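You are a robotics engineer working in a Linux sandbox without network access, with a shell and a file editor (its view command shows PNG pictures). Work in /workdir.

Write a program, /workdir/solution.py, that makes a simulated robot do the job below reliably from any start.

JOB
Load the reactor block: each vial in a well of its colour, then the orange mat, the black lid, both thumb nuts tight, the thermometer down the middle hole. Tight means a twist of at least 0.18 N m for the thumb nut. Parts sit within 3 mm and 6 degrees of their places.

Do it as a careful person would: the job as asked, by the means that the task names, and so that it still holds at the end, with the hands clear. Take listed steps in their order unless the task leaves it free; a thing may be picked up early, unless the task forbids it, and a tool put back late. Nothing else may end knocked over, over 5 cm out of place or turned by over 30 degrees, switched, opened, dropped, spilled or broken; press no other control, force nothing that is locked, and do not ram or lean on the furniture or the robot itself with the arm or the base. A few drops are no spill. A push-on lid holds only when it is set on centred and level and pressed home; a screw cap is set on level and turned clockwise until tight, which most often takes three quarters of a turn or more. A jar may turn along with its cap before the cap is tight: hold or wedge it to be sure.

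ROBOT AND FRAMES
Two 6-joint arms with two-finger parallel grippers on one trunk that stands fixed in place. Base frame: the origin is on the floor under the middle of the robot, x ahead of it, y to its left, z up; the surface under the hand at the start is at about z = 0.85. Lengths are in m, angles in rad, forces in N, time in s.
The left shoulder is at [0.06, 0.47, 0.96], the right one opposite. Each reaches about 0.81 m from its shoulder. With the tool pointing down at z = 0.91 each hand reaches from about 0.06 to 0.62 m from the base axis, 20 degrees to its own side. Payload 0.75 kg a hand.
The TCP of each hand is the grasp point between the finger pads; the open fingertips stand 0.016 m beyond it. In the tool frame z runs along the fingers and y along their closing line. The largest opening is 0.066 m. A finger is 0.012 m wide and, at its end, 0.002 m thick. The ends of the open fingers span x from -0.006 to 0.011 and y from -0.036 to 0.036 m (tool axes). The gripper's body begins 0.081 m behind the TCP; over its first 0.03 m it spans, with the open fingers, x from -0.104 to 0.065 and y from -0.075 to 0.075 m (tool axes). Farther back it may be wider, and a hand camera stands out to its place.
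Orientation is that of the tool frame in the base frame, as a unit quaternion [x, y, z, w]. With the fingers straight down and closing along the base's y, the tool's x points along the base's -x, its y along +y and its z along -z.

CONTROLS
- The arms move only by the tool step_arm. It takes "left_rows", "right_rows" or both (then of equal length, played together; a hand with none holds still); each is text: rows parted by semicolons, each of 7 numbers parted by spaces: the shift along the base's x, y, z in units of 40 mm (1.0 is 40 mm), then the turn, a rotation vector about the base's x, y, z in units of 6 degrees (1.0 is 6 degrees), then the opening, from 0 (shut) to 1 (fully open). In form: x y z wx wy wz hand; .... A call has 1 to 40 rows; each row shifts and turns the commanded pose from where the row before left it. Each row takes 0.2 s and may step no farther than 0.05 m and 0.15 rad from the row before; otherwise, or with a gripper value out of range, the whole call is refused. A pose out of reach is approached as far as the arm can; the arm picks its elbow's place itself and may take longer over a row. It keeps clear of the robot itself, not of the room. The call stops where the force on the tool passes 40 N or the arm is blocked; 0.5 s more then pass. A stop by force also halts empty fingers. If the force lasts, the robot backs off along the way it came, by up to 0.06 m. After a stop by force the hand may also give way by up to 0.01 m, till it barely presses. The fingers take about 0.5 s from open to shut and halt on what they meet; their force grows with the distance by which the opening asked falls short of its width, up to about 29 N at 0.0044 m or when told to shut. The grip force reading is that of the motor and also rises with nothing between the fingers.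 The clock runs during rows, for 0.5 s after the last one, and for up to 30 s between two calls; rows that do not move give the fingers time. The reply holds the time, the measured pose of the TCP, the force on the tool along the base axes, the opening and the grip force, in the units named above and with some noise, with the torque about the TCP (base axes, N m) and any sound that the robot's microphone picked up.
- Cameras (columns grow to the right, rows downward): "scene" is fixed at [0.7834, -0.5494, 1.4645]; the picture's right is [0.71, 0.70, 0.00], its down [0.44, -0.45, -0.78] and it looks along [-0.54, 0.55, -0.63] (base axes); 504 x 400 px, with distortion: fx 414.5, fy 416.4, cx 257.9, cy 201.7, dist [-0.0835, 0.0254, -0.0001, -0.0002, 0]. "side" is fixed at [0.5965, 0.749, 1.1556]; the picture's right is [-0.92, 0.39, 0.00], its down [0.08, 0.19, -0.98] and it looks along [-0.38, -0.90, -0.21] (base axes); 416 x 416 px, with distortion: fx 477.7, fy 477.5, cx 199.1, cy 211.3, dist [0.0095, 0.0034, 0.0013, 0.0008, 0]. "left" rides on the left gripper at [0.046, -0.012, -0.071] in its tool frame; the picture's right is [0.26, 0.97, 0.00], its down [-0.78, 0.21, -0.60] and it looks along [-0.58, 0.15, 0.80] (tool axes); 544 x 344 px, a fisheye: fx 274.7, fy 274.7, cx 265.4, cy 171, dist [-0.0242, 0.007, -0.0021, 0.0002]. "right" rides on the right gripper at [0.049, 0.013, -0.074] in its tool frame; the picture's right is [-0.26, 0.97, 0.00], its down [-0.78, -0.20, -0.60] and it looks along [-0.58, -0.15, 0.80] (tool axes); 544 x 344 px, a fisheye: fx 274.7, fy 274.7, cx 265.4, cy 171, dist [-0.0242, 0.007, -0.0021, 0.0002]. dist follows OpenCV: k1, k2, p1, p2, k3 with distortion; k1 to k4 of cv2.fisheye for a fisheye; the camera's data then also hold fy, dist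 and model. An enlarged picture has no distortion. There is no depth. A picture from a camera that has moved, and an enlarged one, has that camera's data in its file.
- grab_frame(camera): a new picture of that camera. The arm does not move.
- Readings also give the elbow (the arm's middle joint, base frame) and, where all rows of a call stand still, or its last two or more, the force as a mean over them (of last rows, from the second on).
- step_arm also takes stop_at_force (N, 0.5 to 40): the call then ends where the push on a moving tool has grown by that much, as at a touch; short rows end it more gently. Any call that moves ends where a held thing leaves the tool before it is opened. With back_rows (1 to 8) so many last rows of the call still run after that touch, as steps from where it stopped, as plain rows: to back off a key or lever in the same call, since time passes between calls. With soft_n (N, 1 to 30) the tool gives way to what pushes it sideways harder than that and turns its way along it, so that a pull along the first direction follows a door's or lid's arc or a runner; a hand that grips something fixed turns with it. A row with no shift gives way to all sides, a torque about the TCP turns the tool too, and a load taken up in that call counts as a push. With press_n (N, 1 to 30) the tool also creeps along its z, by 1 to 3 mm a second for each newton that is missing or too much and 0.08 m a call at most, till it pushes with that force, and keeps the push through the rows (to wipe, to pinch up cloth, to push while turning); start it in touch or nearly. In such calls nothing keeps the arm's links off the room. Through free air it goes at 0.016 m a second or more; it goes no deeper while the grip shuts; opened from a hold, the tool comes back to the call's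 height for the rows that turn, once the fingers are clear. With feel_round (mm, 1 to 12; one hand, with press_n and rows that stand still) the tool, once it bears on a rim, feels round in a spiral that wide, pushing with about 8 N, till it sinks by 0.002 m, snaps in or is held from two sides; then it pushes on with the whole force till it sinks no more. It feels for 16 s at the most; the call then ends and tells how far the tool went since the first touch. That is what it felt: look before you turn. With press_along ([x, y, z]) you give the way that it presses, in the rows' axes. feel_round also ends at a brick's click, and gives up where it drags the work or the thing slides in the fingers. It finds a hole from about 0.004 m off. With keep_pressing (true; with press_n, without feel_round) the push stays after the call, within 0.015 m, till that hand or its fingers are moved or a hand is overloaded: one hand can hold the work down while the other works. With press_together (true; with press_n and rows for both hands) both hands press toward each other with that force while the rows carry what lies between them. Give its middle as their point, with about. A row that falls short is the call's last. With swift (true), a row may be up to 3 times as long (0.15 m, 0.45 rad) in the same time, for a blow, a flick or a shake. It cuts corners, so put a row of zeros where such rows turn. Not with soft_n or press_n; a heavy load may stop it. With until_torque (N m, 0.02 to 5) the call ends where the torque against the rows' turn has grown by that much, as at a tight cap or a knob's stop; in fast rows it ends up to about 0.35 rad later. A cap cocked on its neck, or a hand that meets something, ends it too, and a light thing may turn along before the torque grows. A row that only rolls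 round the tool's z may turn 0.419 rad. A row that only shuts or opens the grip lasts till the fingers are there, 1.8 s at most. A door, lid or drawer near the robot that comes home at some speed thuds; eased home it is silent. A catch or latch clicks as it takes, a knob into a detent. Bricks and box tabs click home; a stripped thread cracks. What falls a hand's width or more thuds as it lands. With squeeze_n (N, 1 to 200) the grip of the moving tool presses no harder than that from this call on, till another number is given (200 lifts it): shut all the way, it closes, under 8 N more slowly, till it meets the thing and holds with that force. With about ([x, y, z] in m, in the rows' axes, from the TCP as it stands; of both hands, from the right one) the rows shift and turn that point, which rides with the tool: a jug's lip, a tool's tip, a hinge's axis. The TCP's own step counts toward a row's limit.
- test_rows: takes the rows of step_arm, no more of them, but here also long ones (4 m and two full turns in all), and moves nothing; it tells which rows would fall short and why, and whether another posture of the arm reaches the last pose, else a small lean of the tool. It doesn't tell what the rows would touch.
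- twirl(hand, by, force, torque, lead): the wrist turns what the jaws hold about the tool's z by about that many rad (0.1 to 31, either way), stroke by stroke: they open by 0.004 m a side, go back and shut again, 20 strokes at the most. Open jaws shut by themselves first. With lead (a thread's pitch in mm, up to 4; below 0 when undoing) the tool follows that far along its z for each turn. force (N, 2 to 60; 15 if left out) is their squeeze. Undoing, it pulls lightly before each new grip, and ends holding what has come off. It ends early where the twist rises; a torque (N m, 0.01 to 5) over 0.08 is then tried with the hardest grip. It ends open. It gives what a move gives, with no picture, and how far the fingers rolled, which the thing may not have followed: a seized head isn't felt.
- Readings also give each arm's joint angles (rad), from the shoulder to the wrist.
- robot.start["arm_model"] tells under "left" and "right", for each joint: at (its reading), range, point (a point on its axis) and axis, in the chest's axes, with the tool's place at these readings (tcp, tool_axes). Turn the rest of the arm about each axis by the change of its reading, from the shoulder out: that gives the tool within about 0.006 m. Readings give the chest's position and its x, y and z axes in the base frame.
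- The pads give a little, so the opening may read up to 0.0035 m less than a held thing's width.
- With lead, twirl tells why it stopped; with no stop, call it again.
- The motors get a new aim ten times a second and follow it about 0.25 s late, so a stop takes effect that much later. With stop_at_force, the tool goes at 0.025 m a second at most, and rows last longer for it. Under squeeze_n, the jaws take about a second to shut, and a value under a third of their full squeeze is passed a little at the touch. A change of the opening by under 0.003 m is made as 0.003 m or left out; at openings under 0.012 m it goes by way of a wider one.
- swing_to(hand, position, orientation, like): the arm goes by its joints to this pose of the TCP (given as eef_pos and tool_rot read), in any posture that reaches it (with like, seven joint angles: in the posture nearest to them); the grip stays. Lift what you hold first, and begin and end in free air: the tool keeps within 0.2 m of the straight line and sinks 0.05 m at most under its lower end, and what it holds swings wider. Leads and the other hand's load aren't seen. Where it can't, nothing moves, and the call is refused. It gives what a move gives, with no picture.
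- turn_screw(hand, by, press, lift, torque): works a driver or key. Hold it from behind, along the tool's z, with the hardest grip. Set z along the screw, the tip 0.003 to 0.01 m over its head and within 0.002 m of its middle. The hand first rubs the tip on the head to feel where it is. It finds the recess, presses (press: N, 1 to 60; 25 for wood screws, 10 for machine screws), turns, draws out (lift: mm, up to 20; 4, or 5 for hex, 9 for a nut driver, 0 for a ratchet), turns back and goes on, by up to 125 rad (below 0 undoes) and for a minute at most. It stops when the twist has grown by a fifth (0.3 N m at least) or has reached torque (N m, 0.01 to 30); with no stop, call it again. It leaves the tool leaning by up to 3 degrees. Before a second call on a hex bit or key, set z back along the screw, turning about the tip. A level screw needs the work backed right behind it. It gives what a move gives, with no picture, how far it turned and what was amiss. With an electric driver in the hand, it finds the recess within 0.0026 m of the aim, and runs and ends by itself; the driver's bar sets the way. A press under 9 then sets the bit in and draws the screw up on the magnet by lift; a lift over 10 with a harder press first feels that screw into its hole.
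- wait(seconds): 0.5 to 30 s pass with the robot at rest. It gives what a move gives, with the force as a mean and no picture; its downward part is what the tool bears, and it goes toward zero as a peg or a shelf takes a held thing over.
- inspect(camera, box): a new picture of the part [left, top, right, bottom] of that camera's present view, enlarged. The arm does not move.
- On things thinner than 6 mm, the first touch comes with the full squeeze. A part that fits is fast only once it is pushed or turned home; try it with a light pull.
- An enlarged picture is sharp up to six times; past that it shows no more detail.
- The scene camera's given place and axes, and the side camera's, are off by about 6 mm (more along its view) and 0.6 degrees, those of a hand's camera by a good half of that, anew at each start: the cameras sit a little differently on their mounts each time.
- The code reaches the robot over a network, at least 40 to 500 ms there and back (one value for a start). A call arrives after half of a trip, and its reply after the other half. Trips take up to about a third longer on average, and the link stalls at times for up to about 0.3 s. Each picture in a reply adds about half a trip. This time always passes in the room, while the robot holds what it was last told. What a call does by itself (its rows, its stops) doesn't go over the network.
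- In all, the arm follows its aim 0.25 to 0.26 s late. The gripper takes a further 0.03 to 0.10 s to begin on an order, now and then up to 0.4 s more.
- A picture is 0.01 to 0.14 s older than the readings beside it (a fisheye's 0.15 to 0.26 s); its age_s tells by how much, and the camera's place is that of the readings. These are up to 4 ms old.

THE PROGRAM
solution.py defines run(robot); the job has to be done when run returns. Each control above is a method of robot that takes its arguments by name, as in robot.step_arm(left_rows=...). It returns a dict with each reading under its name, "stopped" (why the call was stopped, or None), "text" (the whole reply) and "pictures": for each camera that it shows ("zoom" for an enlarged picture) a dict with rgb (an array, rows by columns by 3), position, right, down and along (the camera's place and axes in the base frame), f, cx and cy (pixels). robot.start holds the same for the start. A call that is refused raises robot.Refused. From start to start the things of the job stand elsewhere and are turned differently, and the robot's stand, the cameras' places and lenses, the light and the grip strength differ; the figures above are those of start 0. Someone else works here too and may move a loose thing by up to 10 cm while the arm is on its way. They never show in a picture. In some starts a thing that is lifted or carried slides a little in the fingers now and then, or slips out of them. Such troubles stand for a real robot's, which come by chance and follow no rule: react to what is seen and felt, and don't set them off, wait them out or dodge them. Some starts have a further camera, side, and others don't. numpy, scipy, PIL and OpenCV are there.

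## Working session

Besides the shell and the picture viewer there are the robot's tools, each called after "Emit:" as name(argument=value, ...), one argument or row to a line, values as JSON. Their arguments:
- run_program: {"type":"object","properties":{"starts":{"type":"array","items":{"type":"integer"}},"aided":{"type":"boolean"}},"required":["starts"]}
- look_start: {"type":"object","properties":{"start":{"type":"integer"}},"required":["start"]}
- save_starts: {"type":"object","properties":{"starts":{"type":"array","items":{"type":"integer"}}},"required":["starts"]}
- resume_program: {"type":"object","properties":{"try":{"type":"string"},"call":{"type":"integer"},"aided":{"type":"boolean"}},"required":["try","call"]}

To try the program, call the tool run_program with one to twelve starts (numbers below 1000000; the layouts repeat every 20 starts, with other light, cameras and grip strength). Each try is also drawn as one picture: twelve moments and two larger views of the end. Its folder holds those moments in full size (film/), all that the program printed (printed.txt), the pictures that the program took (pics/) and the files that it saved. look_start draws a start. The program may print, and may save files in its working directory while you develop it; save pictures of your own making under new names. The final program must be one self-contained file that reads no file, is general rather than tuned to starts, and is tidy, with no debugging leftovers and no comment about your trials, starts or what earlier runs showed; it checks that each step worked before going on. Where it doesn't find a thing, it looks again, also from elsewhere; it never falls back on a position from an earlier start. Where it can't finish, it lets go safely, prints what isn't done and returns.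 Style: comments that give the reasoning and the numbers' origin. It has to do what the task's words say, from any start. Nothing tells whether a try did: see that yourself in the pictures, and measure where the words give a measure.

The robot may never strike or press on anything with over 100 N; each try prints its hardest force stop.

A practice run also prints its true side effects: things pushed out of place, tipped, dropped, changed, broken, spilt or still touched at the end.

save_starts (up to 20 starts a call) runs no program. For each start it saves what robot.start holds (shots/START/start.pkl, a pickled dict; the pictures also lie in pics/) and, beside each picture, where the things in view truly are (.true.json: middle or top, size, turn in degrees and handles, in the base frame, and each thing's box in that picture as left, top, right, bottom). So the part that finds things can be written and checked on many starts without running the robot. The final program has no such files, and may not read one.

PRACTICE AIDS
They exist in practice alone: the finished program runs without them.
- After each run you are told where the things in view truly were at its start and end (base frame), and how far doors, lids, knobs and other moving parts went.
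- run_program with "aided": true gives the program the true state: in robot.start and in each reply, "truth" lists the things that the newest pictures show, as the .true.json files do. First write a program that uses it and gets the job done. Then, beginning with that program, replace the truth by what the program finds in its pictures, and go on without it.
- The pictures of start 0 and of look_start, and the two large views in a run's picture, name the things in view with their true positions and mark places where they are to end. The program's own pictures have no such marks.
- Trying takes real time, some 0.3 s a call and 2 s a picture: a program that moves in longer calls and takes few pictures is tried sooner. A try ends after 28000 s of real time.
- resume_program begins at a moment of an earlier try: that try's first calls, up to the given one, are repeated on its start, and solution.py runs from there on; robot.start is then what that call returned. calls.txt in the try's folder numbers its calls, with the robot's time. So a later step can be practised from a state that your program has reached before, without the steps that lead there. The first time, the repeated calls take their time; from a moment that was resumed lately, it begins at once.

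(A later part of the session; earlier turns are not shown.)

Emit:
run_program(
  starts=[501,502,505,509,512,513,516,519,520,523,524,538],
  aided=false,
)

```text
start 501: the program ran to its end; ended at 2245 s after 1298 calls; force stops 0; side effects: none; picture: runs/026_start501/film.png
truly, at the start (base frame, m): reactor block middle [0.387, -0.066, 0.891], turned -88.0 degrees; red vial middle [0.324, 0.028, 0.872], turned 47.0 degrees; yellow vial middle [0.274, 0.035, 0.872], turned 23.0 degrees; green vial middle [0.468, 0.295, 0.872], turned 66.0 degrees; blue vial middle [0.469, 0.155, 0.876], turned -90.0 degrees; purple vial middle [0.337, 0.334, 0.872], turned 57.0 degrees; blue vial middle [0.463, 0.041, 0.872], turned -115.0 degrees; purple vial middle [0.427, 0.113, 0.876], turned -90.0 degrees; red vial middle [0.26, 0.19, 0.872], turned 1.0 degrees; yellow vial middle [0.244, 0.281, 0.872], turned -153.0 degrees; green vial middle [0.414, 0.302, 0.872], turned 179.0 degrees; seal mat middle [0.487, -0.109, 0.862], turned -90.0 degrees; reactor lid middle [0.289, -0.111, 0.865], turned -100.0 degrees; thermometer middle [0.469, 0.197, 0.904], turned -90.0 degrees; thumb nut middle [0.248, 0.15, 0.858], turned -91.0 degrees; thumb nut middle [0.366, 0.074, 0.858], turned -92.0 degrees
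truly, at the end (base frame, m): reactor block middle [0.387, -0.063, 0.891], turned -87.0 degrees; red vial middle [0.402, -0.062, 0.88], turned 16.0 degrees; yellow vial middle [0.404, -0.092, 0.88], turned 40.0 degrees; green vial middle [0.405, -0.122, 0.88], turned -124.0 degrees; blue vial middle [0.374, -0.094, 0.88], turned 123.0 degrees; purple vial middle [0.376, -0.124, 0.88], turned 87.0 degrees; blue vial middle [0.399, -0.002, 0.88], turned -128.0 degrees; purple vial middle [0.401, -0.032, 0.88], turned -28.0 degrees; red vial middle [0.369, -0.004, 0.88], turned 66.0 degrees; yellow vial middle [0.371, -0.034, 0.88], turned -78.0 degrees; green vial middle [0.372, -0.064, 0.88], turned 69.0 degrees; seal mat middle [0.387, -0.063, 0.905], turned -87.0 degrees; reactor lid middle [0.387, -0.063, 0.913], turned -87.0 degrees; thermometer middle [0.388, -0.063, 0.896], turned -71.0 degrees; thumb nut middle [0.383, 0.026, 0.926], turned -141.0 degrees; thumb nut middle [0.392, -0.152, 0.926], turned -9.0 degrees
Looking again: the right arm stopped: stopped in row 7 (right hand): the held thing left the tool; the commanded pose is now the measured one.
Looking again: the left arm stopped: stopped in row 7 (left hand): the held thing left the tool; the commanded pose is now the measured one.
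A thumb nut holds a twist of 0.26 N m.
A thumb nut holds a twist of 0.21 N m.
A thumb nut holds a twist of 0.31 N m.
A thumb nut holds a twist of 0.24 N m.
The reactor block is loaded.

start 502: the program ran to its end; ended at 2042 s after 1036 calls; force stops 0; side effects: none; picture: runs/026_start502/film.png
truly, at the start (base frame, m): reactor block middle [0.373, -0.133, 0.891], turned 92.0 degrees; red vial middle [0.44, -0.03, 0.872], turned -6.0 degrees; yellow vial middle [0.285, 0.222, 0.872], turned 1.0 degrees; green vial middle [0.424, 0.012, 0.872], turned -76.0 degrees; blue vial middle [0.415, 0.243, 0.872], turned 171.0 degrees; purple vial middle [0.249, 0.042, 0.872], turned 33.0 degrees; blue vial middle [0.361, 0.188, 0.872], turned -76.0 degrees; purple vial middle [0.244, 0.135, 0.872], turned -13.0 degrees; red vial middle [0.466, 0.217, 0.872], turned 95.0 degrees; yellow vial middle [0.389, 0.011, 0.872], turned -138.0 degrees; green vial middle [0.25, 0.096, 0.872], turned 111.0 degrees; seal mat middle [0.481, -0.166, 0.862], turned -92.0 degrees; reactor lid middle [0.289, -0.097, 0.865], turned -90.0 degrees; thermometer middle [0.469, 0.147, 0.904], turned -90.0 degrees; thumb nut middle [0.34, 0.117, 0.876], turned -13.0 degrees; thumb nut middle [0.33, 0.242, 0.858], turned 61.0 degrees
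truly, at the end (base frame, m): reactor block middle [0.366, -0.134, 0.891], turned 93.0 degrees; red vial middle [0.384, -0.193, 0.88], turned -139.0 degrees; yellow vial middle [0.35, -0.105, 0.88], turned -85.0 degrees; green vial middle [0.381, -0.133, 0.88], turned 168.0 degrees; blue vial middle [0.354, -0.195, 0.88], turned -110.0 degrees; purple vial middle [0.353, -0.165, 0.88], turned 133.0 degrees; blue vial middle [0.379, -0.103, 0.88], turned 143.0 degrees; purple vial middle [0.378, -0.074, 0.88], turned 67.0 degrees; red vial middle [0.351, -0.135, 0.88], turned 8.0 degrees; yellow vial middle [0.382, -0.164, 0.88], turned 90.0 degrees; green vial middle [0.348, -0.075, 0.88], turned 58.0 degrees; seal mat middle [0.366, -0.134, 0.905], turned -87.0 degrees; reactor lid middle [0.366, -0.135, 0.913], turned -87.0 degrees; thermometer middle [0.366, -0.135, 0.896], turned -86.0 degrees; thumb nut middle [0.37, -0.223, 0.926], turned 92.0 degrees; thumb nut middle [0.362, -0.046, 0.926], turned 108.0 degrees
A thumb nut holds a twist of 0.31 N m.
A thumb nut holds a twist of 0.26 N m.
A thumb nut holds a twist of 0.30 N m.
A thumb nut holds a twist of 0.26 N m.
The reactor block is loaded.

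start 505: the program ran to its end; ended at 2200 s after 1257 calls; force stops 0; side effects: none; picture: runs/026_start505/film.png
truly, at the start (base frame, m): reactor block middle [0.413, -0.2, 0.891], turned -90.0 degrees; red vial middle [0.527, 0.153, 0.872], turned 46.0 degrees; yellow vial middle [0.293, -0.019, 0.872], turned -162.0 degrees; green vial middle [0.531, 0.233, 0.872], turned -79.0 degrees; blue vial middle [0.482, 0.186, 0.872], turned -76.0 degrees; purple vial middle [0.299, 0.104, 0.872], turned -117.0 degrees; blue vial middle [0.44, 0.251, 0.872], turned -99.0 degrees; purple vial middle [0.292, 0.028, 0.872], turned -161.0 degrees; red vial middle [0.519, 0.013, 0.876], turned 177.0 degrees; yellow vial middle [0.531, -0.029, 0.872], turned -172.0 degrees; green vial middle [0.447, 0.182, 0.872], turned 100.0 degrees; seal mat middle [0.491, -0.196, 0.862], turned -90.0 degrees; reactor lid middle [0.322, -0.152, 0.865], turned -92.0 degrees; thermometer middle [0.519, 0.097, 0.904], turned -90.0 degrees; thumb nut middle [0.434, 0.156, 0.858], turned -158.0 degrees; thumb nut middle [0.283, -0.067, 0.858], turned 66.0 degrees
truly, at the end (base frame, m): reactor block middle [0.413, -0.203, 0.891], turned -89.0 degrees; red vial middle [0.398, -0.143, 0.88], turned 173.0 degrees; yellow vial middle [0.398, -0.173, 0.88], turned -74.0 degrees; green vial middle [0.429, -0.263, 0.88], turned -50.0 degrees; blue vial middle [0.428, -0.143, 0.88], turned 71.0 degrees; purple vial middle [0.428, -0.173, 0.88], turned 152.0 degrees; blue vial middle [0.399, -0.233, 0.88], turned 156.0 degrees; purple vial middle [0.399, -0.263, 0.88], turned 4.0 degrees; red vial middle [0.428, -0.203, 0.88], turned 54.0 degrees; yellow vial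 middle [0.429, -0.233, 0.88], turned -82.0 degrees; green vial middle [0.398, -0.203, 0.88], turned -152.0 degrees; seal mat middle [0.414, -0.204, 0.905], turned -89.0 degrees; reactor lid middle [0.414, -0.203, 0.913], turned -89.0 degrees; thermometer middle [0.413, -0.203, 0.896], turned 0.0 degrees; thumb nut middle [0.413, -0.114, 0.926], turned 47.0 degrees; thumb nut middle [0.414, -0.292, 0.926], turned 111.0 degrees
Looking again: the thumb nut isn't where it was.
A thumb nut holds a twist of 0.26 N m.
A thumb nut holds a twist of 0.28 N m.
A thumb nut holds a twist of 0.28 N m.
A thumb nut holds a twist of 0.26 N m.
The reactor block is loaded.

start 509: the program ran to its end; ended at 2311 s after 1328 calls; force stops 0; side effects: none; picture: runs/026_start509/film.png
truly, at the start (base frame, m): reactor block middle [0.443, -0.175, 0.891], turned -88.0 degrees; red vial middle [0.286, 0.149, 0.872], turned 74.0 degrees; yellow vial middle [0.456, 0.211, 0.872], turned 35.0 degrees; green vial middle [0.47, 0.148, 0.872], turned 91.0 degrees; blue vial middle [0.307, 0.013, 0.872], turned -42.0 degrees; purple vial middle [0.409, 0.215, 0.872], turned -94.0 degrees; blue vial middle [0.287, -0.033, 0.872], turned 41.0 degrees; purple vial middle [0.476, -0.037, 0.872], turned 81.0 degrees; red vial middle [0.518, 0.143, 0.872], turned -102.0 degrees; yellow vial middle [0.3, 0.1, 0.872], turned 42.0 degrees; green vial middle [0.414, 0.141, 0.872], turned 144.0 degrees; seal mat middle [0.528, -0.204, 0.862], turned -87.0 degrees; reactor lid middle [0.341, -0.17, 0.865], turned -97.0 degrees; thermometer middle [0.519, 0.097, 0.904], turned -90.0 degrees; thumb nut middle [0.383, -0.032, 0.858], turned -3.0 degrees; thumb nut middle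 [0.343, 0.164, 0.858], turned -127.0 degrees
truly, at the end (base frame, m): reactor block middle [0.433, -0.177, 0.891], turned -84.0 degrees; red vial middle [0.412, -0.119, 0.88], turned -83.0 degrees; yellow vial middle [0.415, -0.149, 0.88], turned 13.0 degrees; green vial middle [0.418, -0.178, 0.88], turned -75.0 degrees; blue vial middle [0.442, -0.116, 0.88], turned -19.0 degrees; purple vial middle [0.425, -0.238, 0.88], turned 108.0 degrees; blue vial middle [0.421, -0.208, 0.88], turned 136.0 degrees; purple vial middle [0.445, -0.145, 0.88], turned 27.0 degrees; red vial middle [0.449, -0.175, 0.88], turned -32.0 degrees; yellow vial middle [0.452, -0.205, 0.88], turned -29.0 degrees; green vial middle [0.455, -0.235, 0.88], turned -74.0 degrees; seal mat middle [0.433, -0.176, 0.905], turned -84.0 degrees; reactor lid middle [0.434, -0.176, 0.913], turned 96.0 degrees; thermometer middle [0.433, -0.177, 0.896], turned -169.0 degrees; thumb nut middle [0.424, -0.088, 0.926], turned -46.0 degrees; thumb nut middle [0.443, -0.265, 0.926], turned -67.0 degrees
Looking again: the thumb nut isn't where it was.
A thumb nut holds a twist of 0.25 N m.
A thumb nut holds a twist of 0.25 N m.
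A thumb nut holds a twist of 0.33 N m.
A thumb nut holds a twist of 0.16 N m.
The reactor block is loaded.

start 512: the program ran to its end; ended at 2613 s after 1316 calls; force stops 0; side effects: none; picture: runs/026_start512/film.png
truly, at the start (base frame, m): reactor block middle [0.435, -0.231, 0.891], turned 103.0 degrees; red vial middle [0.435, 0.013, 0.876], turned -90.0 degrees; yellow vial middle [0.34, 0.141, 0.872], turned 173.0 degrees; green vial middle [0.296, 0.067, 0.872], turned 15.0 degrees; blue vial middle [0.489, -0.033, 0.872], turned 80.0 degrees; purple vial middle [0.529, 0.133, 0.872], turned -97.0 degrees; blue vial middle [0.514, 0.186, 0.872], turned -131.0 degrees; purple vial middle [0.321, 0.197, 0.872], turned -109.0 degrees; red vial middle [0.351, -0.05, 0.872], turned -158.0 degrees; yellow vial middle [0.425, 0.222, 0.872], turned 16.0 degrees; green vial middle [0.384, 0.187, 0.872], turned 63.0 degrees; seal mat middle [0.555, -0.221, 0.862], turned -88.0 degrees; reactor lid middle [0.329, -0.204, 0.865], turned -85.0 degrees; thermometer middle [0.519, 0.097, 0.904], turned -90.0 degrees; thumb nut middle [0.291, 0.01, 0.858], turned 91.0 degrees; thumb nut middle [0.529, 0.012, 0.876], turned 23.0 degrees
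truly, at the end (base frame, m): reactor block middle [0.429, -0.233, 0.891], turned 103.0 degrees; red vial middle [0.415, -0.237, 0.88], turned 10.0 degrees; yellow vial middle [0.451, -0.26, 0.88], turned -37.0 degrees; green vial middle [0.401, -0.179, 0.88], turned -1.0 degrees; blue vial middle [0.437, -0.201, 0.88], turned -177.0 degrees; purple vial middle [0.421, -0.266, 0.88], turned 86.0 degrees; blue vial middle [0.428, -0.295, 0.88], turned 20.0 degrees; purple vial middle [0.43, -0.172, 0.88], turned 170.0 degrees; red vial middle [0.457, -0.289, 0.88], turned 80.0 degrees; yellow vial middle [0.408, -0.208, 0.88], turned -136.0 degrees; green vial middle [0.444, -0.23, 0.88], turned -141.0 degrees; seal mat middle [0.429, -0.234, 0.905], turned -77.0 degrees; reactor lid middle [0.429, -0.234, 0.913], turned -77.0 degrees; thermometer middle [0.43, -0.234, 0.896], turned 163.0 degrees; thumb nut middle [0.449, -0.32, 0.926], turned -158.0 degrees; thumb nut middle [0.41, -0.147, 0.926], turned -160.0 degrees
Looking again: the thumb nut doesn't go in.
A thumb nut holds a twist of 0.30 N m.
A thumb nut holds a twist of 0.28 N m.
A thumb nut holds a twist of 0.37 N m.
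A thumb nut holds a twist of 0.32 N m.
The reactor block is loaded.

start 513: the program ran to its end; ended at 2010 s after 1106 calls; force stops 0; side effects: none; picture: runs/026_start513/film.png
truly, at the start (base frame, m): reactor block middle [0.39, -0.06, 0.891], turned -90.0 degrees; red vial middle [0.459, 0.285, 0.872], turned -13.0 degrees; yellow vial middle [0.394, 0.245, 0.872], turned 113.0 degrees; green vial middle [0.384, 0.282, 0.872], turned -26.0 degrees; blue vial middle [0.325, 0.287, 0.872], turned 104.0 degrees; purple vial middle [0.345, 0.067, 0.872], turned 94.0 degrees; blue vial middle [0.242, 0.175, 0.872], turned -46.0 degrees; purple vial middle [0.25, 0.258, 0.872], turned -130.0 degrees; red vial middle [0.446, 0.059, 0.872], turned 76.0 degrees; yellow vial middle [0.301, 0.113, 0.876], turned -90.0 degrees; green vial middle [0.406, 0.066, 0.872], turned -19.0 degrees; seal mat middle [0.47, -0.107, 0.862], turned -88.0 degrees; reactor lid middle [0.274, -0.041, 0.865], turned -93.0 degrees; thermometer middle [0.469, 0.197, 0.904], turned -90.0 degrees; thumb nut middle [0.288, 0.079, 0.862], turned -178.0 degrees; thumb nut middle [0.441, 0.144, 0.876], turned -39.0 degrees
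truly, at the end (base frame, m): reactor block middle [0.384, -0.059, 0.891], turned -90.0 degrees; red vial middle [0.399, -0.059, 0.88], turned 26.0 degrees; yellow vial middle [0.398, -0.09, 0.88], turned -9.0 degrees; green vial middle [0.369, -0.059, 0.88], turned -87.0 degrees; blue vial middle [0.399, 0.001, 0.88], turned -158.0 degrees; purple vial middle [0.399, -0.029, 0.88], turned 44.0 degrees; blue vial middle [0.368, -0.089, 0.88], turned 44.0 degrees; purple vial middle [0.368, -0.119, 0.88], turned 49.0 degrees; red vial middle [0.37, 0.001, 0.88], turned 8.0 degrees; yellow vial middle [0.369, -0.029, 0.88], turned -124.0 degrees; green vial middle [0.398, -0.12, 0.88], turned -7.0 degrees; seal mat middle [0.383, -0.06, 0.905], turned -91.0 degrees; reactor lid middle [0.383, -0.06, 0.913], turned -91.0 degrees; thermometer middle [0.384, -0.059, 0.896], turned -74.0 degrees; thumb nut middle [0.383, -0.148, 0.926], turned 110.0 degrees; thumb nut middle [0.384, 0.03, 0.926], turned -158.0 degrees
A thumb nut holds a twist of 0.27 N m.
A thumb nut holds a twist of 0.29 N m.
A thumb nut holds a twist of 0.25 N m.
A thumb nut holds a twist of 0.28 N m.
The reactor block is loaded.

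start 516: the program ran to its end; ended at 2077 s after 1077 calls; force stops 0; side effects: none; picture: runs/026_start516/film.png
truly, at the start (base frame, m): reactor block middle [0.435, -0.198, 0.891], turned -103.0 degrees; red vial middle [0.324, 0.214, 0.872], turned -129.0 degrees; yellow vial middle [0.389, -0.034, 0.872], turned -109.0 degrees; green vial middle [0.435, 0.189, 0.872], turned 6.0 degrees; blue vial middle [0.389, 0.232, 0.872], turned 16.0 degrees; purple vial middle [0.347, -0.054, 0.872], turned -135.0 degrees; blue vial middle [0.288, 0.095, 0.872], turned -156.0 degrees; purple vial middle [0.315, -0.011, 0.872], turned -118.0 degrees; red vial middle [0.36, 0.163, 0.872], turned 8.0 degrees; yellow vial middle [0.461, -0.052, 0.872], turned 109.0 degrees; green vial middle [0.295, 0.155, 0.872], turned 115.0 degrees; seal mat middle [0.555, -0.171, 0.862], turned -82.0 degrees; reactor lid middle [0.31, -0.206, 0.865], turned -90.0 degrees; thermometer middle [0.519, 0.097, 0.904], turned -90.0 degrees; thumb nut middle [0.521, 0.003, 0.876], turned -150.0 degrees; thumb nut middle [0.474, 0.13, 0.858], turned -112.0 degrees
truly, at the end (base frame, m): reactor block middle [0.429, -0.197, 0.891], turned -104.0 degrees; red vial middle [0.429, -0.135, 0.88], turned 53.0 degrees; yellow vial middle [0.422, -0.164, 0.88], turned -33.0 degrees; green vial middle [0.43, -0.258, 0.88], turned -127.0 degrees; blue vial middle [0.408, -0.222, 0.88], turned -148.0 degrees; purple vial middle [0.451, -0.171, 0.88], turned -60.0 degrees; blue vial middle [0.458, -0.142, 0.88], turned -140.0 degrees; purple vial middle [0.401, -0.251, 0.88], turned 16.0 degrees; red vial middle [0.444, -0.2, 0.88], turned -138.0 degrees; yellow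 vial middle [0.437, -0.229, 0.88], turned -174.0 degrees; green vial middle [0.415, -0.193, 0.88], turned -140.0 degrees; seal mat middle [0.43, -0.196, 0.905], turned -104.0 degrees; reactor lid middle [0.43, -0.196, 0.913], turned -104.0 degrees; thermometer middle [0.43, -0.196, 0.896], turned -13.0 degrees; thumb nut middle [0.408, -0.283, 0.926], turned -93.0 degrees; thumb nut middle [0.451, -0.11, 0.926], turned -52.0 degrees
A thumb nut holds a twist of 0.28 N m.
A thumb nut holds a twist of 0.29 N m.
A thumb nut holds a twist of 0.25 N m.
A thumb nut holds a twist of 0.27 N m.
The reactor block is loaded.

start 519: the program ran to its end; ended at 2701 s after 1435 calls; force stops 0; side effects: none; picture: runs/026_start519/film.png
truly, at the start (base frame, m): reactor block middle [0.373, -0.138, 0.891], turned -98.0 degrees; red vial middle [0.306, 0.243, 0.872], turned -76.0 degrees; yellow vial middle [0.244, 0.025, 0.872], turned 108.0 degrees; green vial middle [0.469, 0.063, 0.876], turned -90.0 degrees; blue vial middle [0.46, -0.004, 0.872], turned -97.0 degrees; purple vial middle [0.33, 0.204, 0.857], turned -14.0 degrees; blue vial middle [0.4, 0.024, 0.872], turned -18.0 degrees; purple vial middle [0.312, 0.007, 0.872], turned -163.0 degrees; red vial middle [0.328, 0.295, 0.872], turned -171.0 degrees; yellow vial middle [0.251, 0.163, 0.872], turned -17.0 degrees; green vial middle [0.243, 0.116, 0.872], turned -156.0 degrees; seal mat middle [0.48, -0.136, 0.862], turned -94.0 degrees; reactor lid middle [0.269, -0.134, 0.865], turned -95.0 degrees; thermometer middle [0.469, 0.147, 0.904], turned -90.0 degrees; thumb nut middle [0.422, 0.208, 0.858], turned 115.0 degrees; thumb nut middle [0.473, 0.215, 0.858], turned -54.0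 degrees
truly, at the end (base frame, m): reactor block middle [0.355, -0.139, 0.891], turned -92.0 degrees; red vial middle [0.37, -0.139, 0.88], turned -151.0 degrees; yellow vial middle [0.37, -0.17, 0.88], turned -164.0 degrees; green vial middle [0.369, -0.199, 0.88], turned 53.0 degrees; blue vial middle [0.372, -0.08, 0.88], turned -10.0 degrees; purple vial middle [0.339, -0.199, 0.88], turned 35.0 degrees; blue vial middle [0.34, -0.169, 0.88], turned 70.0 degrees; purple vial middle [0.371, -0.109, 0.88], turned -79.0 degrees; red vial middle [0.342, -0.079, 0.88], turned -54.0 degrees; yellow vial middle [0.341, -0.109, 0.88], turned -95.0 degrees; green vial middle [0.34, -0.139, 0.88], turned 66.0 degrees; seal mat middle [0.356, -0.14, 0.906], turned -92.0 degrees; reactor lid middle [0.356, -0.14, 0.913], turned -92.0 degrees; thermometer middle [0.356, -0.14, 0.897], turned -76.0 degrees; thumb nut middle [0.353, -0.228, 0.926], turned 78.0 degrees; thumb nut middle [0.358, -0.05, 0.927], turned 27.0 degrees
Looking again: the fingers missed the thumb nut.
Looking again: the fingers missed the thumb nut.
Looking again: the block is nowhere to be seen.
Looking again: the block is nowhere to be seen.
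A thumb nut holds a twist of 0.26 N m.
A thumb nut holds a twist of 0.26 N m.
A thumb nut holds a twist of 0.25 N m.
A thumb nut holds a twist of 0.27 N m.
The reactor block is loaded.

start 520: the program ran to its end; ended at 2107 s after 1237 calls; force stops 0; side effects: none; picture: runs/026_start520/film.png
truly, at the start (base frame, m): reactor block middle [0.391, -0.184, 0.891], turned -84.0 degrees; red vial middle [0.433, -0.032, 0.872], turned 105.0 degrees; yellow vial middle [0.329, 0.196, 0.872], turned 158.0 degrees; green vial middle [0.268, -0.027, 0.872], turned -74.0 degrees; blue vial middle [0.259, 0.208, 0.872], turned 115.0 degrees; purple vial middle [0.349, -0.034, 0.872], turned -95.0 degrees; blue vial middle [0.301, 0.055, 0.876], turned 138.0 degrees; purple vial middle [0.248, 0.04, 0.872], turned 89.0 degrees; red vial middle [0.283, 0.161, 0.872], turned -157.0 degrees; yellow vial middle [0.258, 0.119, 0.872], turned 40.0 degrees; green vial middle [0.477, 0.232, 0.872], turned 76.0 degrees; seal mat middle [0.504, -0.164, 0.862], turned -85.0 degrees; reactor lid middle [0.275, -0.179, 0.865], turned -80.0 degrees; thermometer middle [0.469, 0.097, 0.904], turned -90.0 degrees; thumb nut middle [0.354, 0.098, 0.876], turned -144.0 degrees; thumb nut middle [0.356, 0.148, 0.858], turned 16.0 degrees
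truly, at the end (base frame, m): reactor block middle [0.385, -0.182, 0.891], turned -83.0 degrees; red vial middle [0.4, -0.18, 0.88], turned -32.0 degrees; yellow vial middle [0.366, -0.154, 0.88], turned 75.0 degrees; green vial middle [0.407, -0.24, 0.88], turned 16.0 degrees; blue vial middle [0.373, -0.214, 0.88], turned 153.0 degrees; purple vial middle [0.396, -0.151, 0.88], turned 1.0 degrees; blue vial middle [0.393, -0.121, 0.88], turned 14.0 degrees; purple vial middle [0.377, -0.243, 0.88], turned -42.0 degrees; red vial middle [0.363, -0.125, 0.88], turned 104.0 degrees; yellow vial middle [0.403, -0.211, 0.88], turned -117.0 degrees; green vial middle [0.37, -0.184, 0.88], turned 121.0 degrees; seal mat middle [0.385, -0.183, 0.905], turned -83.0 degrees; reactor lid middle [0.385, -0.182, 0.913], turned 97.0 degrees; thermometer middle [0.385, -0.183, 0.896], turned 157.0 degrees; thumb nut middle [0.395, -0.271, 0.926], turned 118.0 degrees; thumb nut middle [0.374, -0.094, 0.926], turned -78.0 degrees
Looking again: the blue vial is nowhere to be seen.
A thumb nut holds a twist of 0.29 N m.
A thumb nut holds a twist of 0.20 N m.
A thumb nut holds a twist of 0.28 N m.
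A thumb nut holds a twist of 0.28 N m.
The reactor block is loaded.

start 523: the program ran to its end; ended at 2407 s after 1209 calls; force stops 0; side effects: none; picture: runs/026_start523/film.png
truly, at the start (base frame, m): reactor block middle [0.378, -0.171, 0.891], turned -90.0 degrees; red vial middle [0.479, 0.148, 0.872], turned 160.0 degrees; yellow vial middle [0.379, 0.237, 0.872], turned 109.0 degrees; green vial middle [0.412, -0.034, 0.872], turned -28.0 degrees; blue vial middle [0.259, 0.048, 0.872], turned 127.0 degrees; purple vial middle [0.391, 0.193, 0.872], turned 156.0 degrees; blue vial middle [0.427, 0.055, 0.876], turned 163.0 degrees; purple vial middle [0.353, -0.042, 0.872], turned -80.0 degrees; red vial middle [0.468, -0.041, 0.872], turned 171.0 degrees; yellow vial middle [0.386, 0.154, 0.872], turned 3.0 degrees; green vial middle [0.441, 0.146, 0.872], turned -24.0 degrees; seal mat middle [0.473, -0.173, 0.862], turned -96.0 degrees; reactor lid middle [0.278, -0.155, 0.865], turned -92.0 degrees; thermometer middle [0.469, 0.097, 0.904], turned -90.0 degrees; thumb nut middle [0.269, 0.151, 0.858], turned 95.0 degrees; thumb nut middle [0.325, 0.158, 0.858], turned -33.0 degrees
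truly, at the end (base frame, m): reactor block middle [0.37, -0.175, 0.891], turned -91.0 degrees; red vial middle [0.356, -0.114, 0.88], turned -51.0 degrees; yellow vial middle [0.356, -0.144, 0.88], turned 160.0 degrees; green vial middle [0.384, -0.235, 0.88], turned -159.0 degrees; blue vial middle [0.386, -0.115, 0.881], turned 126.0 degrees; purple vial middle [0.354, -0.234, 0.88], turned 111.0 degrees; blue vial middle [0.354, -0.204, 0.88], turned -94.0 degrees; purple vial middle [0.385, -0.145, 0.88], turned 9.0 degrees; red vial middle [0.385, -0.175, 0.88], turned 36.0 degrees; yellow vial middle [0.384, -0.205, 0.88], turned -14.0 degrees; green vial middle [0.355, -0.174, 0.88], turned -24.0 degrees; seal mat middle [0.37, -0.175, 0.905], turned -91.0 degrees; reactor lid middle [0.37, -0.175, 0.913], turned -91.0 degrees; thermometer middle [0.37, -0.176, 0.896], turned 166.0 degrees; thumb nut middle [0.372, -0.086, 0.926], turned 47.0 degrees; thumb nut middle [0.368, -0.264, 0.926], turned 48.0 degrees
Looking again: the thumb nut isn't where it was.
A thumb nut holds a twist of 0.29 N m.
A thumb nut holds a twist of 0.24 N m.
A thumb nut holds a twist of 0.30 N m.
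A thumb nut holds a twist of 0.24 N m.
The reactor block is loaded.

start 524: the program ran to its end; ended at 2078 s after 1101 calls; force stops 0; side effects: none; picture: runs/026_start524/film.png
truly, at the start (base frame, m): reactor block middle [0.453, -0.207, 0.891], turned -89.0 degrees; red vial middle [0.412, -0.047, 0.872], turned -109.0 degrees; yellow vial middle [0.374, 0.196, 0.872], turned 13.0 degrees; green vial middle [0.497, 0.151, 0.872], turned -88.0 degrees; blue vial middle [0.294, 0.12, 0.872], turned 134.0 degrees; purple vial middle [0.343, -0.074, 0.872], turned 32.0 degrees; blue vial middle [0.502, 0.187, 0.872], turned 76.0 degrees; purple vial middle [0.294, 0.194, 0.872], turned -145.0 degrees; red vial middle [0.465, 0.175, 0.872], turned -101.0 degrees; yellow vial middle [0.381, 0.154, 0.872], turned 60.0 degrees; green vial middle [0.311, 0.069, 0.872], turned -52.0 degrees; seal mat middle [0.539, -0.164, 0.862], turned -88.0 degrees; reactor lid middle [0.327, -0.245, 0.865], turned -84.0 degrees; thermometer middle [0.519, 0.097, 0.904], turned -90.0 degrees; thumb nut middle [0.531, -0.062, 0.873], turned -107.0 degrees; thumb nut middle [0.366, 0.102, 0.876], turned 70.0 degrees
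truly, at the end (base frame, m): reactor block middle [0.446, -0.208, 0.891], turned -89.0 degrees; red vial middle [0.461, -0.208, 0.88], turned -15.0 degrees; yellow vial middle [0.431, -0.178, 0.88], turned 150.0 degrees; green vial middle [0.431, -0.208, 0.88], turned 77.0 degrees; blue vial middle [0.46, -0.148, 0.88], turned 138.0 degrees; purple vial middle [0.461, -0.178, 0.88], turned -57.0 degrees; blue vial middle [0.432, -0.238, 0.88], turned -63.0 degrees; purple vial middle [0.432, -0.268, 0.881], turned -144.0 degrees; red vial middle [0.43, -0.148, 0.88], turned 36.0 degrees; yellow vial middle [0.462, -0.238, 0.88], turned 153.0 degrees; green vial middle [0.462, -0.268, 0.88], turned 144.0 degrees; seal mat middle [0.446, -0.208, 0.905], turned -89.0 degrees; reactor lid middle [0.446, -0.208, 0.913], turned 91.0 degrees; thermometer middle [0.446, -0.207, 0.896], turned -180.0 degrees; thumb nut middle [0.448, -0.297, 0.926], turned 131.0 degrees; thumb nut middle [0.445, -0.119, 0.926], turned 54.0 degrees
A thumb nut holds a twist of 0.26 N m.
A thumb nut holds a twist of 0.29 N m.
A thumb nut holds a twist of 0.32 N m.
A thumb nut holds a twist of 0.29 N m.
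The reactor block is loaded.

start 538: the program ran to its end; ended at 2395 s after 1371 calls; force stops 0; side effects: none; picture: runs/026_start538/film.png
truly, at the start (base frame, m): reactor block middle [0.49, -0.11, 0.891], turned -90.0 degrees; red vial middle [0.46, 0.203, 0.872], turned -71.0 degrees; yellow vial middle [0.568, 0.192, 0.872], turned -96.0 degrees; green vial middle [0.423, 0.218, 0.872], turned 92.0 degrees; blue vial middle [0.425, 0.024, 0.872], turned -48.0 degrees; purple vial middle [0.347, 0.118, 0.872], turned -8.0 degrees; blue vial middle [0.508, 0.025, 0.872], turned 127.0 degrees; purple vial middle [0.41, 0.251, 0.872], turned -8.0 degrees; red vial middle [0.433, -0.016, 0.872], turned -157.0 degrees; yellow vial middle [0.355, 0.154, 0.872], turned 167.0 degrees; green vial middle [0.373, 0.215, 0.872], turned -45.0 degrees; seal mat middle [0.6, -0.185, 0.862], turned -101.0 degrees; reactor lid middle [0.38, -0.164, 0.865], turned -86.0 degrees; thermometer middle [0.569, 0.147, 0.904], turned -90.0 degrees; thumb nut middle [0.56, 0.011, 0.858], turned 46.0 degrees; thumb nut middle [0.361, 0.015, 0.858], turned -113.0 degrees
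truly, at the end (base frame, m): reactor block middle [0.477, -0.109, 0.891], turned -76.0 degrees; red vial middle [0.448, -0.054, 0.88], turned 157.0 degrees; yellow vial middle [0.498, -0.135, 0.88], turned -97.0 degrees; green vial middle [0.462, -0.112, 0.88], turned 125.0 degrees; blue vial middle [0.477, -0.047, 0.88], turned -35.0 degrees; purple vial middle [0.476, -0.171, 0.88], turned 50.0 degrees; blue vial middle [0.469, -0.142, 0.88], turned 157.0 degrees; purple vial middle [0.484, -0.076, 0.88], turned 141.0 degrees; red vial middle [0.492, -0.105, 0.88], turned -159.0 degrees; yellow vial middle [0.455, -0.083, 0.88], turned -83.0 degrees; green vial middle [0.505, -0.164, 0.88], turned 84.0 degrees; seal mat middle [0.477, -0.108, 0.905], turned -76.0 degrees; reactor lid middle [0.477, -0.109, 0.913], turned 104.0 degrees; thermometer middle [0.477, -0.108, 0.896], turned -75.0 degrees; thumb nut middle [0.456, -0.022, 0.926], turned 106.0 degrees; thumb nut middle [0.498, -0.195, 0.926], turned 85.0 degrees
A thumb nut holds a twist of 0.30 N m.
A thumb nut holds a twist of 0.32 N m.
A thumb nut holds a twist of 0.30 N m.
A thumb nut holds a twist of 0.37 N m.
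The reactor block is loaded.
```

```bash
cd /workdir
cat dev/w1.py; timeout 100 python3 dev/w1.py 026 | cut -c1-220
```

```text
import sys,glob,re,numpy as np
for f in sorted(glob.glob('/workdir/runs/%s_start*/notes.txt'%sys.argv[1])):
    W=[];cur=None;lean=0;g=0;ga=None
    for l in open(f):
        w=l.split()
        if len(w)<3: continue
        if w[2]=='stroke': lean=float(w[5]); side=w[3]
        if w[2]=='gauge': ga=(float(w[4]),float(w[5]),float(w[11]))
        if w[2]=='grip' and 'nut' in l: g=float(w[6])
        if w[2]=='wring':
            m=re.search(r'(-?[\d.]+) (-?[\d.]+) (-?[\d.]+) / (-?[\d.]+) (-?[\d.]+) (-?[\d.]+) \[',l); v=[float(x) for x in m.groups()]
            cur=dict(call=w[0],lean=lean,side=side,g=g,ga=ga,ang=v[5],d0=np.hypot(*v[:2]),stop='left' if 'held thing' in l else 'TQ' if 'torque' in l else '-',tw=[],d=[]); W.append(cur)
        if w[2]=='push': cur['tw'].append(float(w[3])); cur['d'].append(np.hypot(float(w[4]),float(w[5])))
    print('==',f.split('/')[-2],'grip',W[0]['g'] if W else None)
    for c in W[:int(sys.argv[2]) if len(sys.argv)>2 else 99]:
        if c['stop']!='-': print(' %s %2.0f moved %4.1f %4.0f %s d %.1f>%.1f |'%(c['side'][0],c['lean'],np.hypot(*c['ga'][:2]),c['ang'],c['stop'],c['d0'],c['d'][-1] if c['d'] else 0),' '.join('%d'%round(t*100) for t in c['tw']))
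== 026_start501 grip 26.9
 l  0 moved  0.9 -123 TQ d 0.4>0.3 | 17 26 28 31 32 32 32
 r  0 moved  0.8  -36 TQ d 0.4>0.4 | 17 37
 l  0 moved  1.4   -3 TQ d 0.2>0.3 | 28 46
 r  0 moved  0.6   -5 TQ d 0.7>0.7 | 20 39
== 026_start502 grip 29.8
 r  0 moved  1.4 -170 TQ d 0.9>0.9 | 15 35 40
 r  0 moved  0.9  -55 TQ d 1.4>1.8 | 29 27 28 31 31 32 31 34
 r  0 moved  1.1   -2 TQ d 1.1>1.2 | 33 39
 r  0 moved  1.6  -39 TQ d 4.9>0.0 | 
 r  0 moved  1.6   -6 TQ d 1.1>1.5 | 10 27 32 32 31 34
== 026_start505 grip 22.5
 r  0 moved  0.7 -135 TQ d 0.2>0.2 | 17 23 21 28 29 34 27 37
 r  0 moved  0.9  -41 TQ d 1.0>1.4 | 23 29 31 27 33 35
 r  0 moved  0.3  -18 TQ d 0.2>0.2 | 23 46
 r  0 moved  0.9   -6 TQ d 0.1>0.3 | 19 27 37
== 026_start509 grip 25.0
 r  0 moved  1.8   -3 TQ d 0.6>0.4 | 25 37
 r  0 moved  1.3  -63 TQ d 1.4>1.7 | 18 24 28 27 24 31 30 35 30 32
 r  0 moved  3.0   -2 TQ d 0.3>0.3 | 23 54
 r  0 moved  0.9   -5 TQ d 0.1>0.1 | 7 37
== 026_start512 grip 28.5
 r  0 moved  1.3 -166 TQ d 3.8>4.0 | 23 32 40
 r  0 moved  2.2  -60 TQ d 5.1>0.0 | 
 r  0 moved  2.1   -3 TQ d 1.9>1.4 | 28 39
 r  0 moved  0.5   -4 TQ d 1.5>1.6 | 34 52
 r  0 moved  2.4   -4 TQ d 2.8>2.6 | 27 29 25 23 53
== 026_start513 grip 26.1
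 r  0 moved  0.6 -144 TQ d 0.7>0.6 | 20 28 31 31 35
 l  0 moved  2.8   -7 TQ d 0.2>0.2 | 15 22 33 37
 r  0 moved  2.5  -19 TQ d 0.2>0.2 | 21 40
 l  0 moved  0.6  -15 TQ d 0.5>1.2 | 17 23 31 35 34
== 026_start516 grip 32.8
 r  0 moved  2.1 -172 TQ d 2.1>2.1 | 13 29 28 30 33 35
 r  0 moved  2.1 -137 TQ d 3.6>3.0 | 19 25 28 29 25 34 36
 r  0 moved  0.2   -4 TQ d 0.5>0.3 | 22 41
 r  0 moved  3.9  -20 TQ d 1.7>1.8 | 12 32 33 27 38
== 026_start519 grip 33.3
 r  0 moved  0.6 -152 TQ d 1.3>1.3 | 21 43
 r  0 moved  1.6  -92 TQ d 1.1>1.2 | 23 23 22 28 23 25 28 25 26 28 24 25 30 31 29 29
 r  0 moved  1.3  -18 TQ d 0.6>1.0 | 28 30 28 27 31 27 32 29 36
 r  0 moved  0.8   -5 TQ d 0.6>0.5 | 15 47
 r  0 moved  1.2  -74 TQ d 1.6>1.6 | 28 39
== 026_start520 grip 32.4
 r  0 moved  0.4 -116 TQ d 0.8>0.8 | 19 29 34 36
 r  0 moved  0.8  -75 TQ d 0.7>0.7 | 14 37
 r  0 moved  0.5   -2 TQ d 0.6>0.5 | 25 42
 r  0 moved  0.9  -11 TQ d 0.3>0.4 | 28 39
== 026_start523 grip 33.2
 r  0 moved  0.3 -167 TQ d 0.6>0.6 | 24 32 38
 r  0 moved  0.9  -54 TQ d 4.0>4.4 | 28 34
 r  0 moved  1.3   -6 TQ d 1.1>0.8 | 17 44
 r  0 moved  0.3   -2 TQ d 0.1>0.7 | 29 35 36
 r  0 moved  1.3   -6 TQ d 0.8>0.8 | 17 42
== 026_start524 grip 28.2
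 r  0 moved  0.7 -155 TQ d 1.7>1.7 | 18 27 27 32 31 34
 r  0 moved  2.1  -64 TQ d 1.7>1.9 | 25 25 35 34
 r  0 moved  0.2   -4 TQ d 0.1>0.7 | 26 28 22 20 15 -6 6 4 7 14 21 36 39
 r  0 moved  2.5  -29 TQ d 2.0>2.4 | 25 33 33 37
== 026_start538 grip 33.1
 r  0 moved  1.0 -120 TQ d 0.8>0.9 | 17 30 28 28 34 37
 r 25 moved  4.4  -66 TQ d 7.6>0.0 | 
 r 25 moved  6.3  -19 TQ d 3.2>5.0 | 10 20 24 18 17 27 32 32 26 29 25 25 27 27 28 36
 r 20 moved  1.3  -42 TQ d 2.6>4.5 | 9 16 26 35 38 38 36 34
 r 20 moved  0.4   -3 TQ d 1.7>1.1 | 11 32 44
 r  0 moved  2.2   -2 TQ d 0.2>0.5 | 34 39
 r 20 moved  1.0   -5 TQ d 2.2>2.3 | 17 37 49
```

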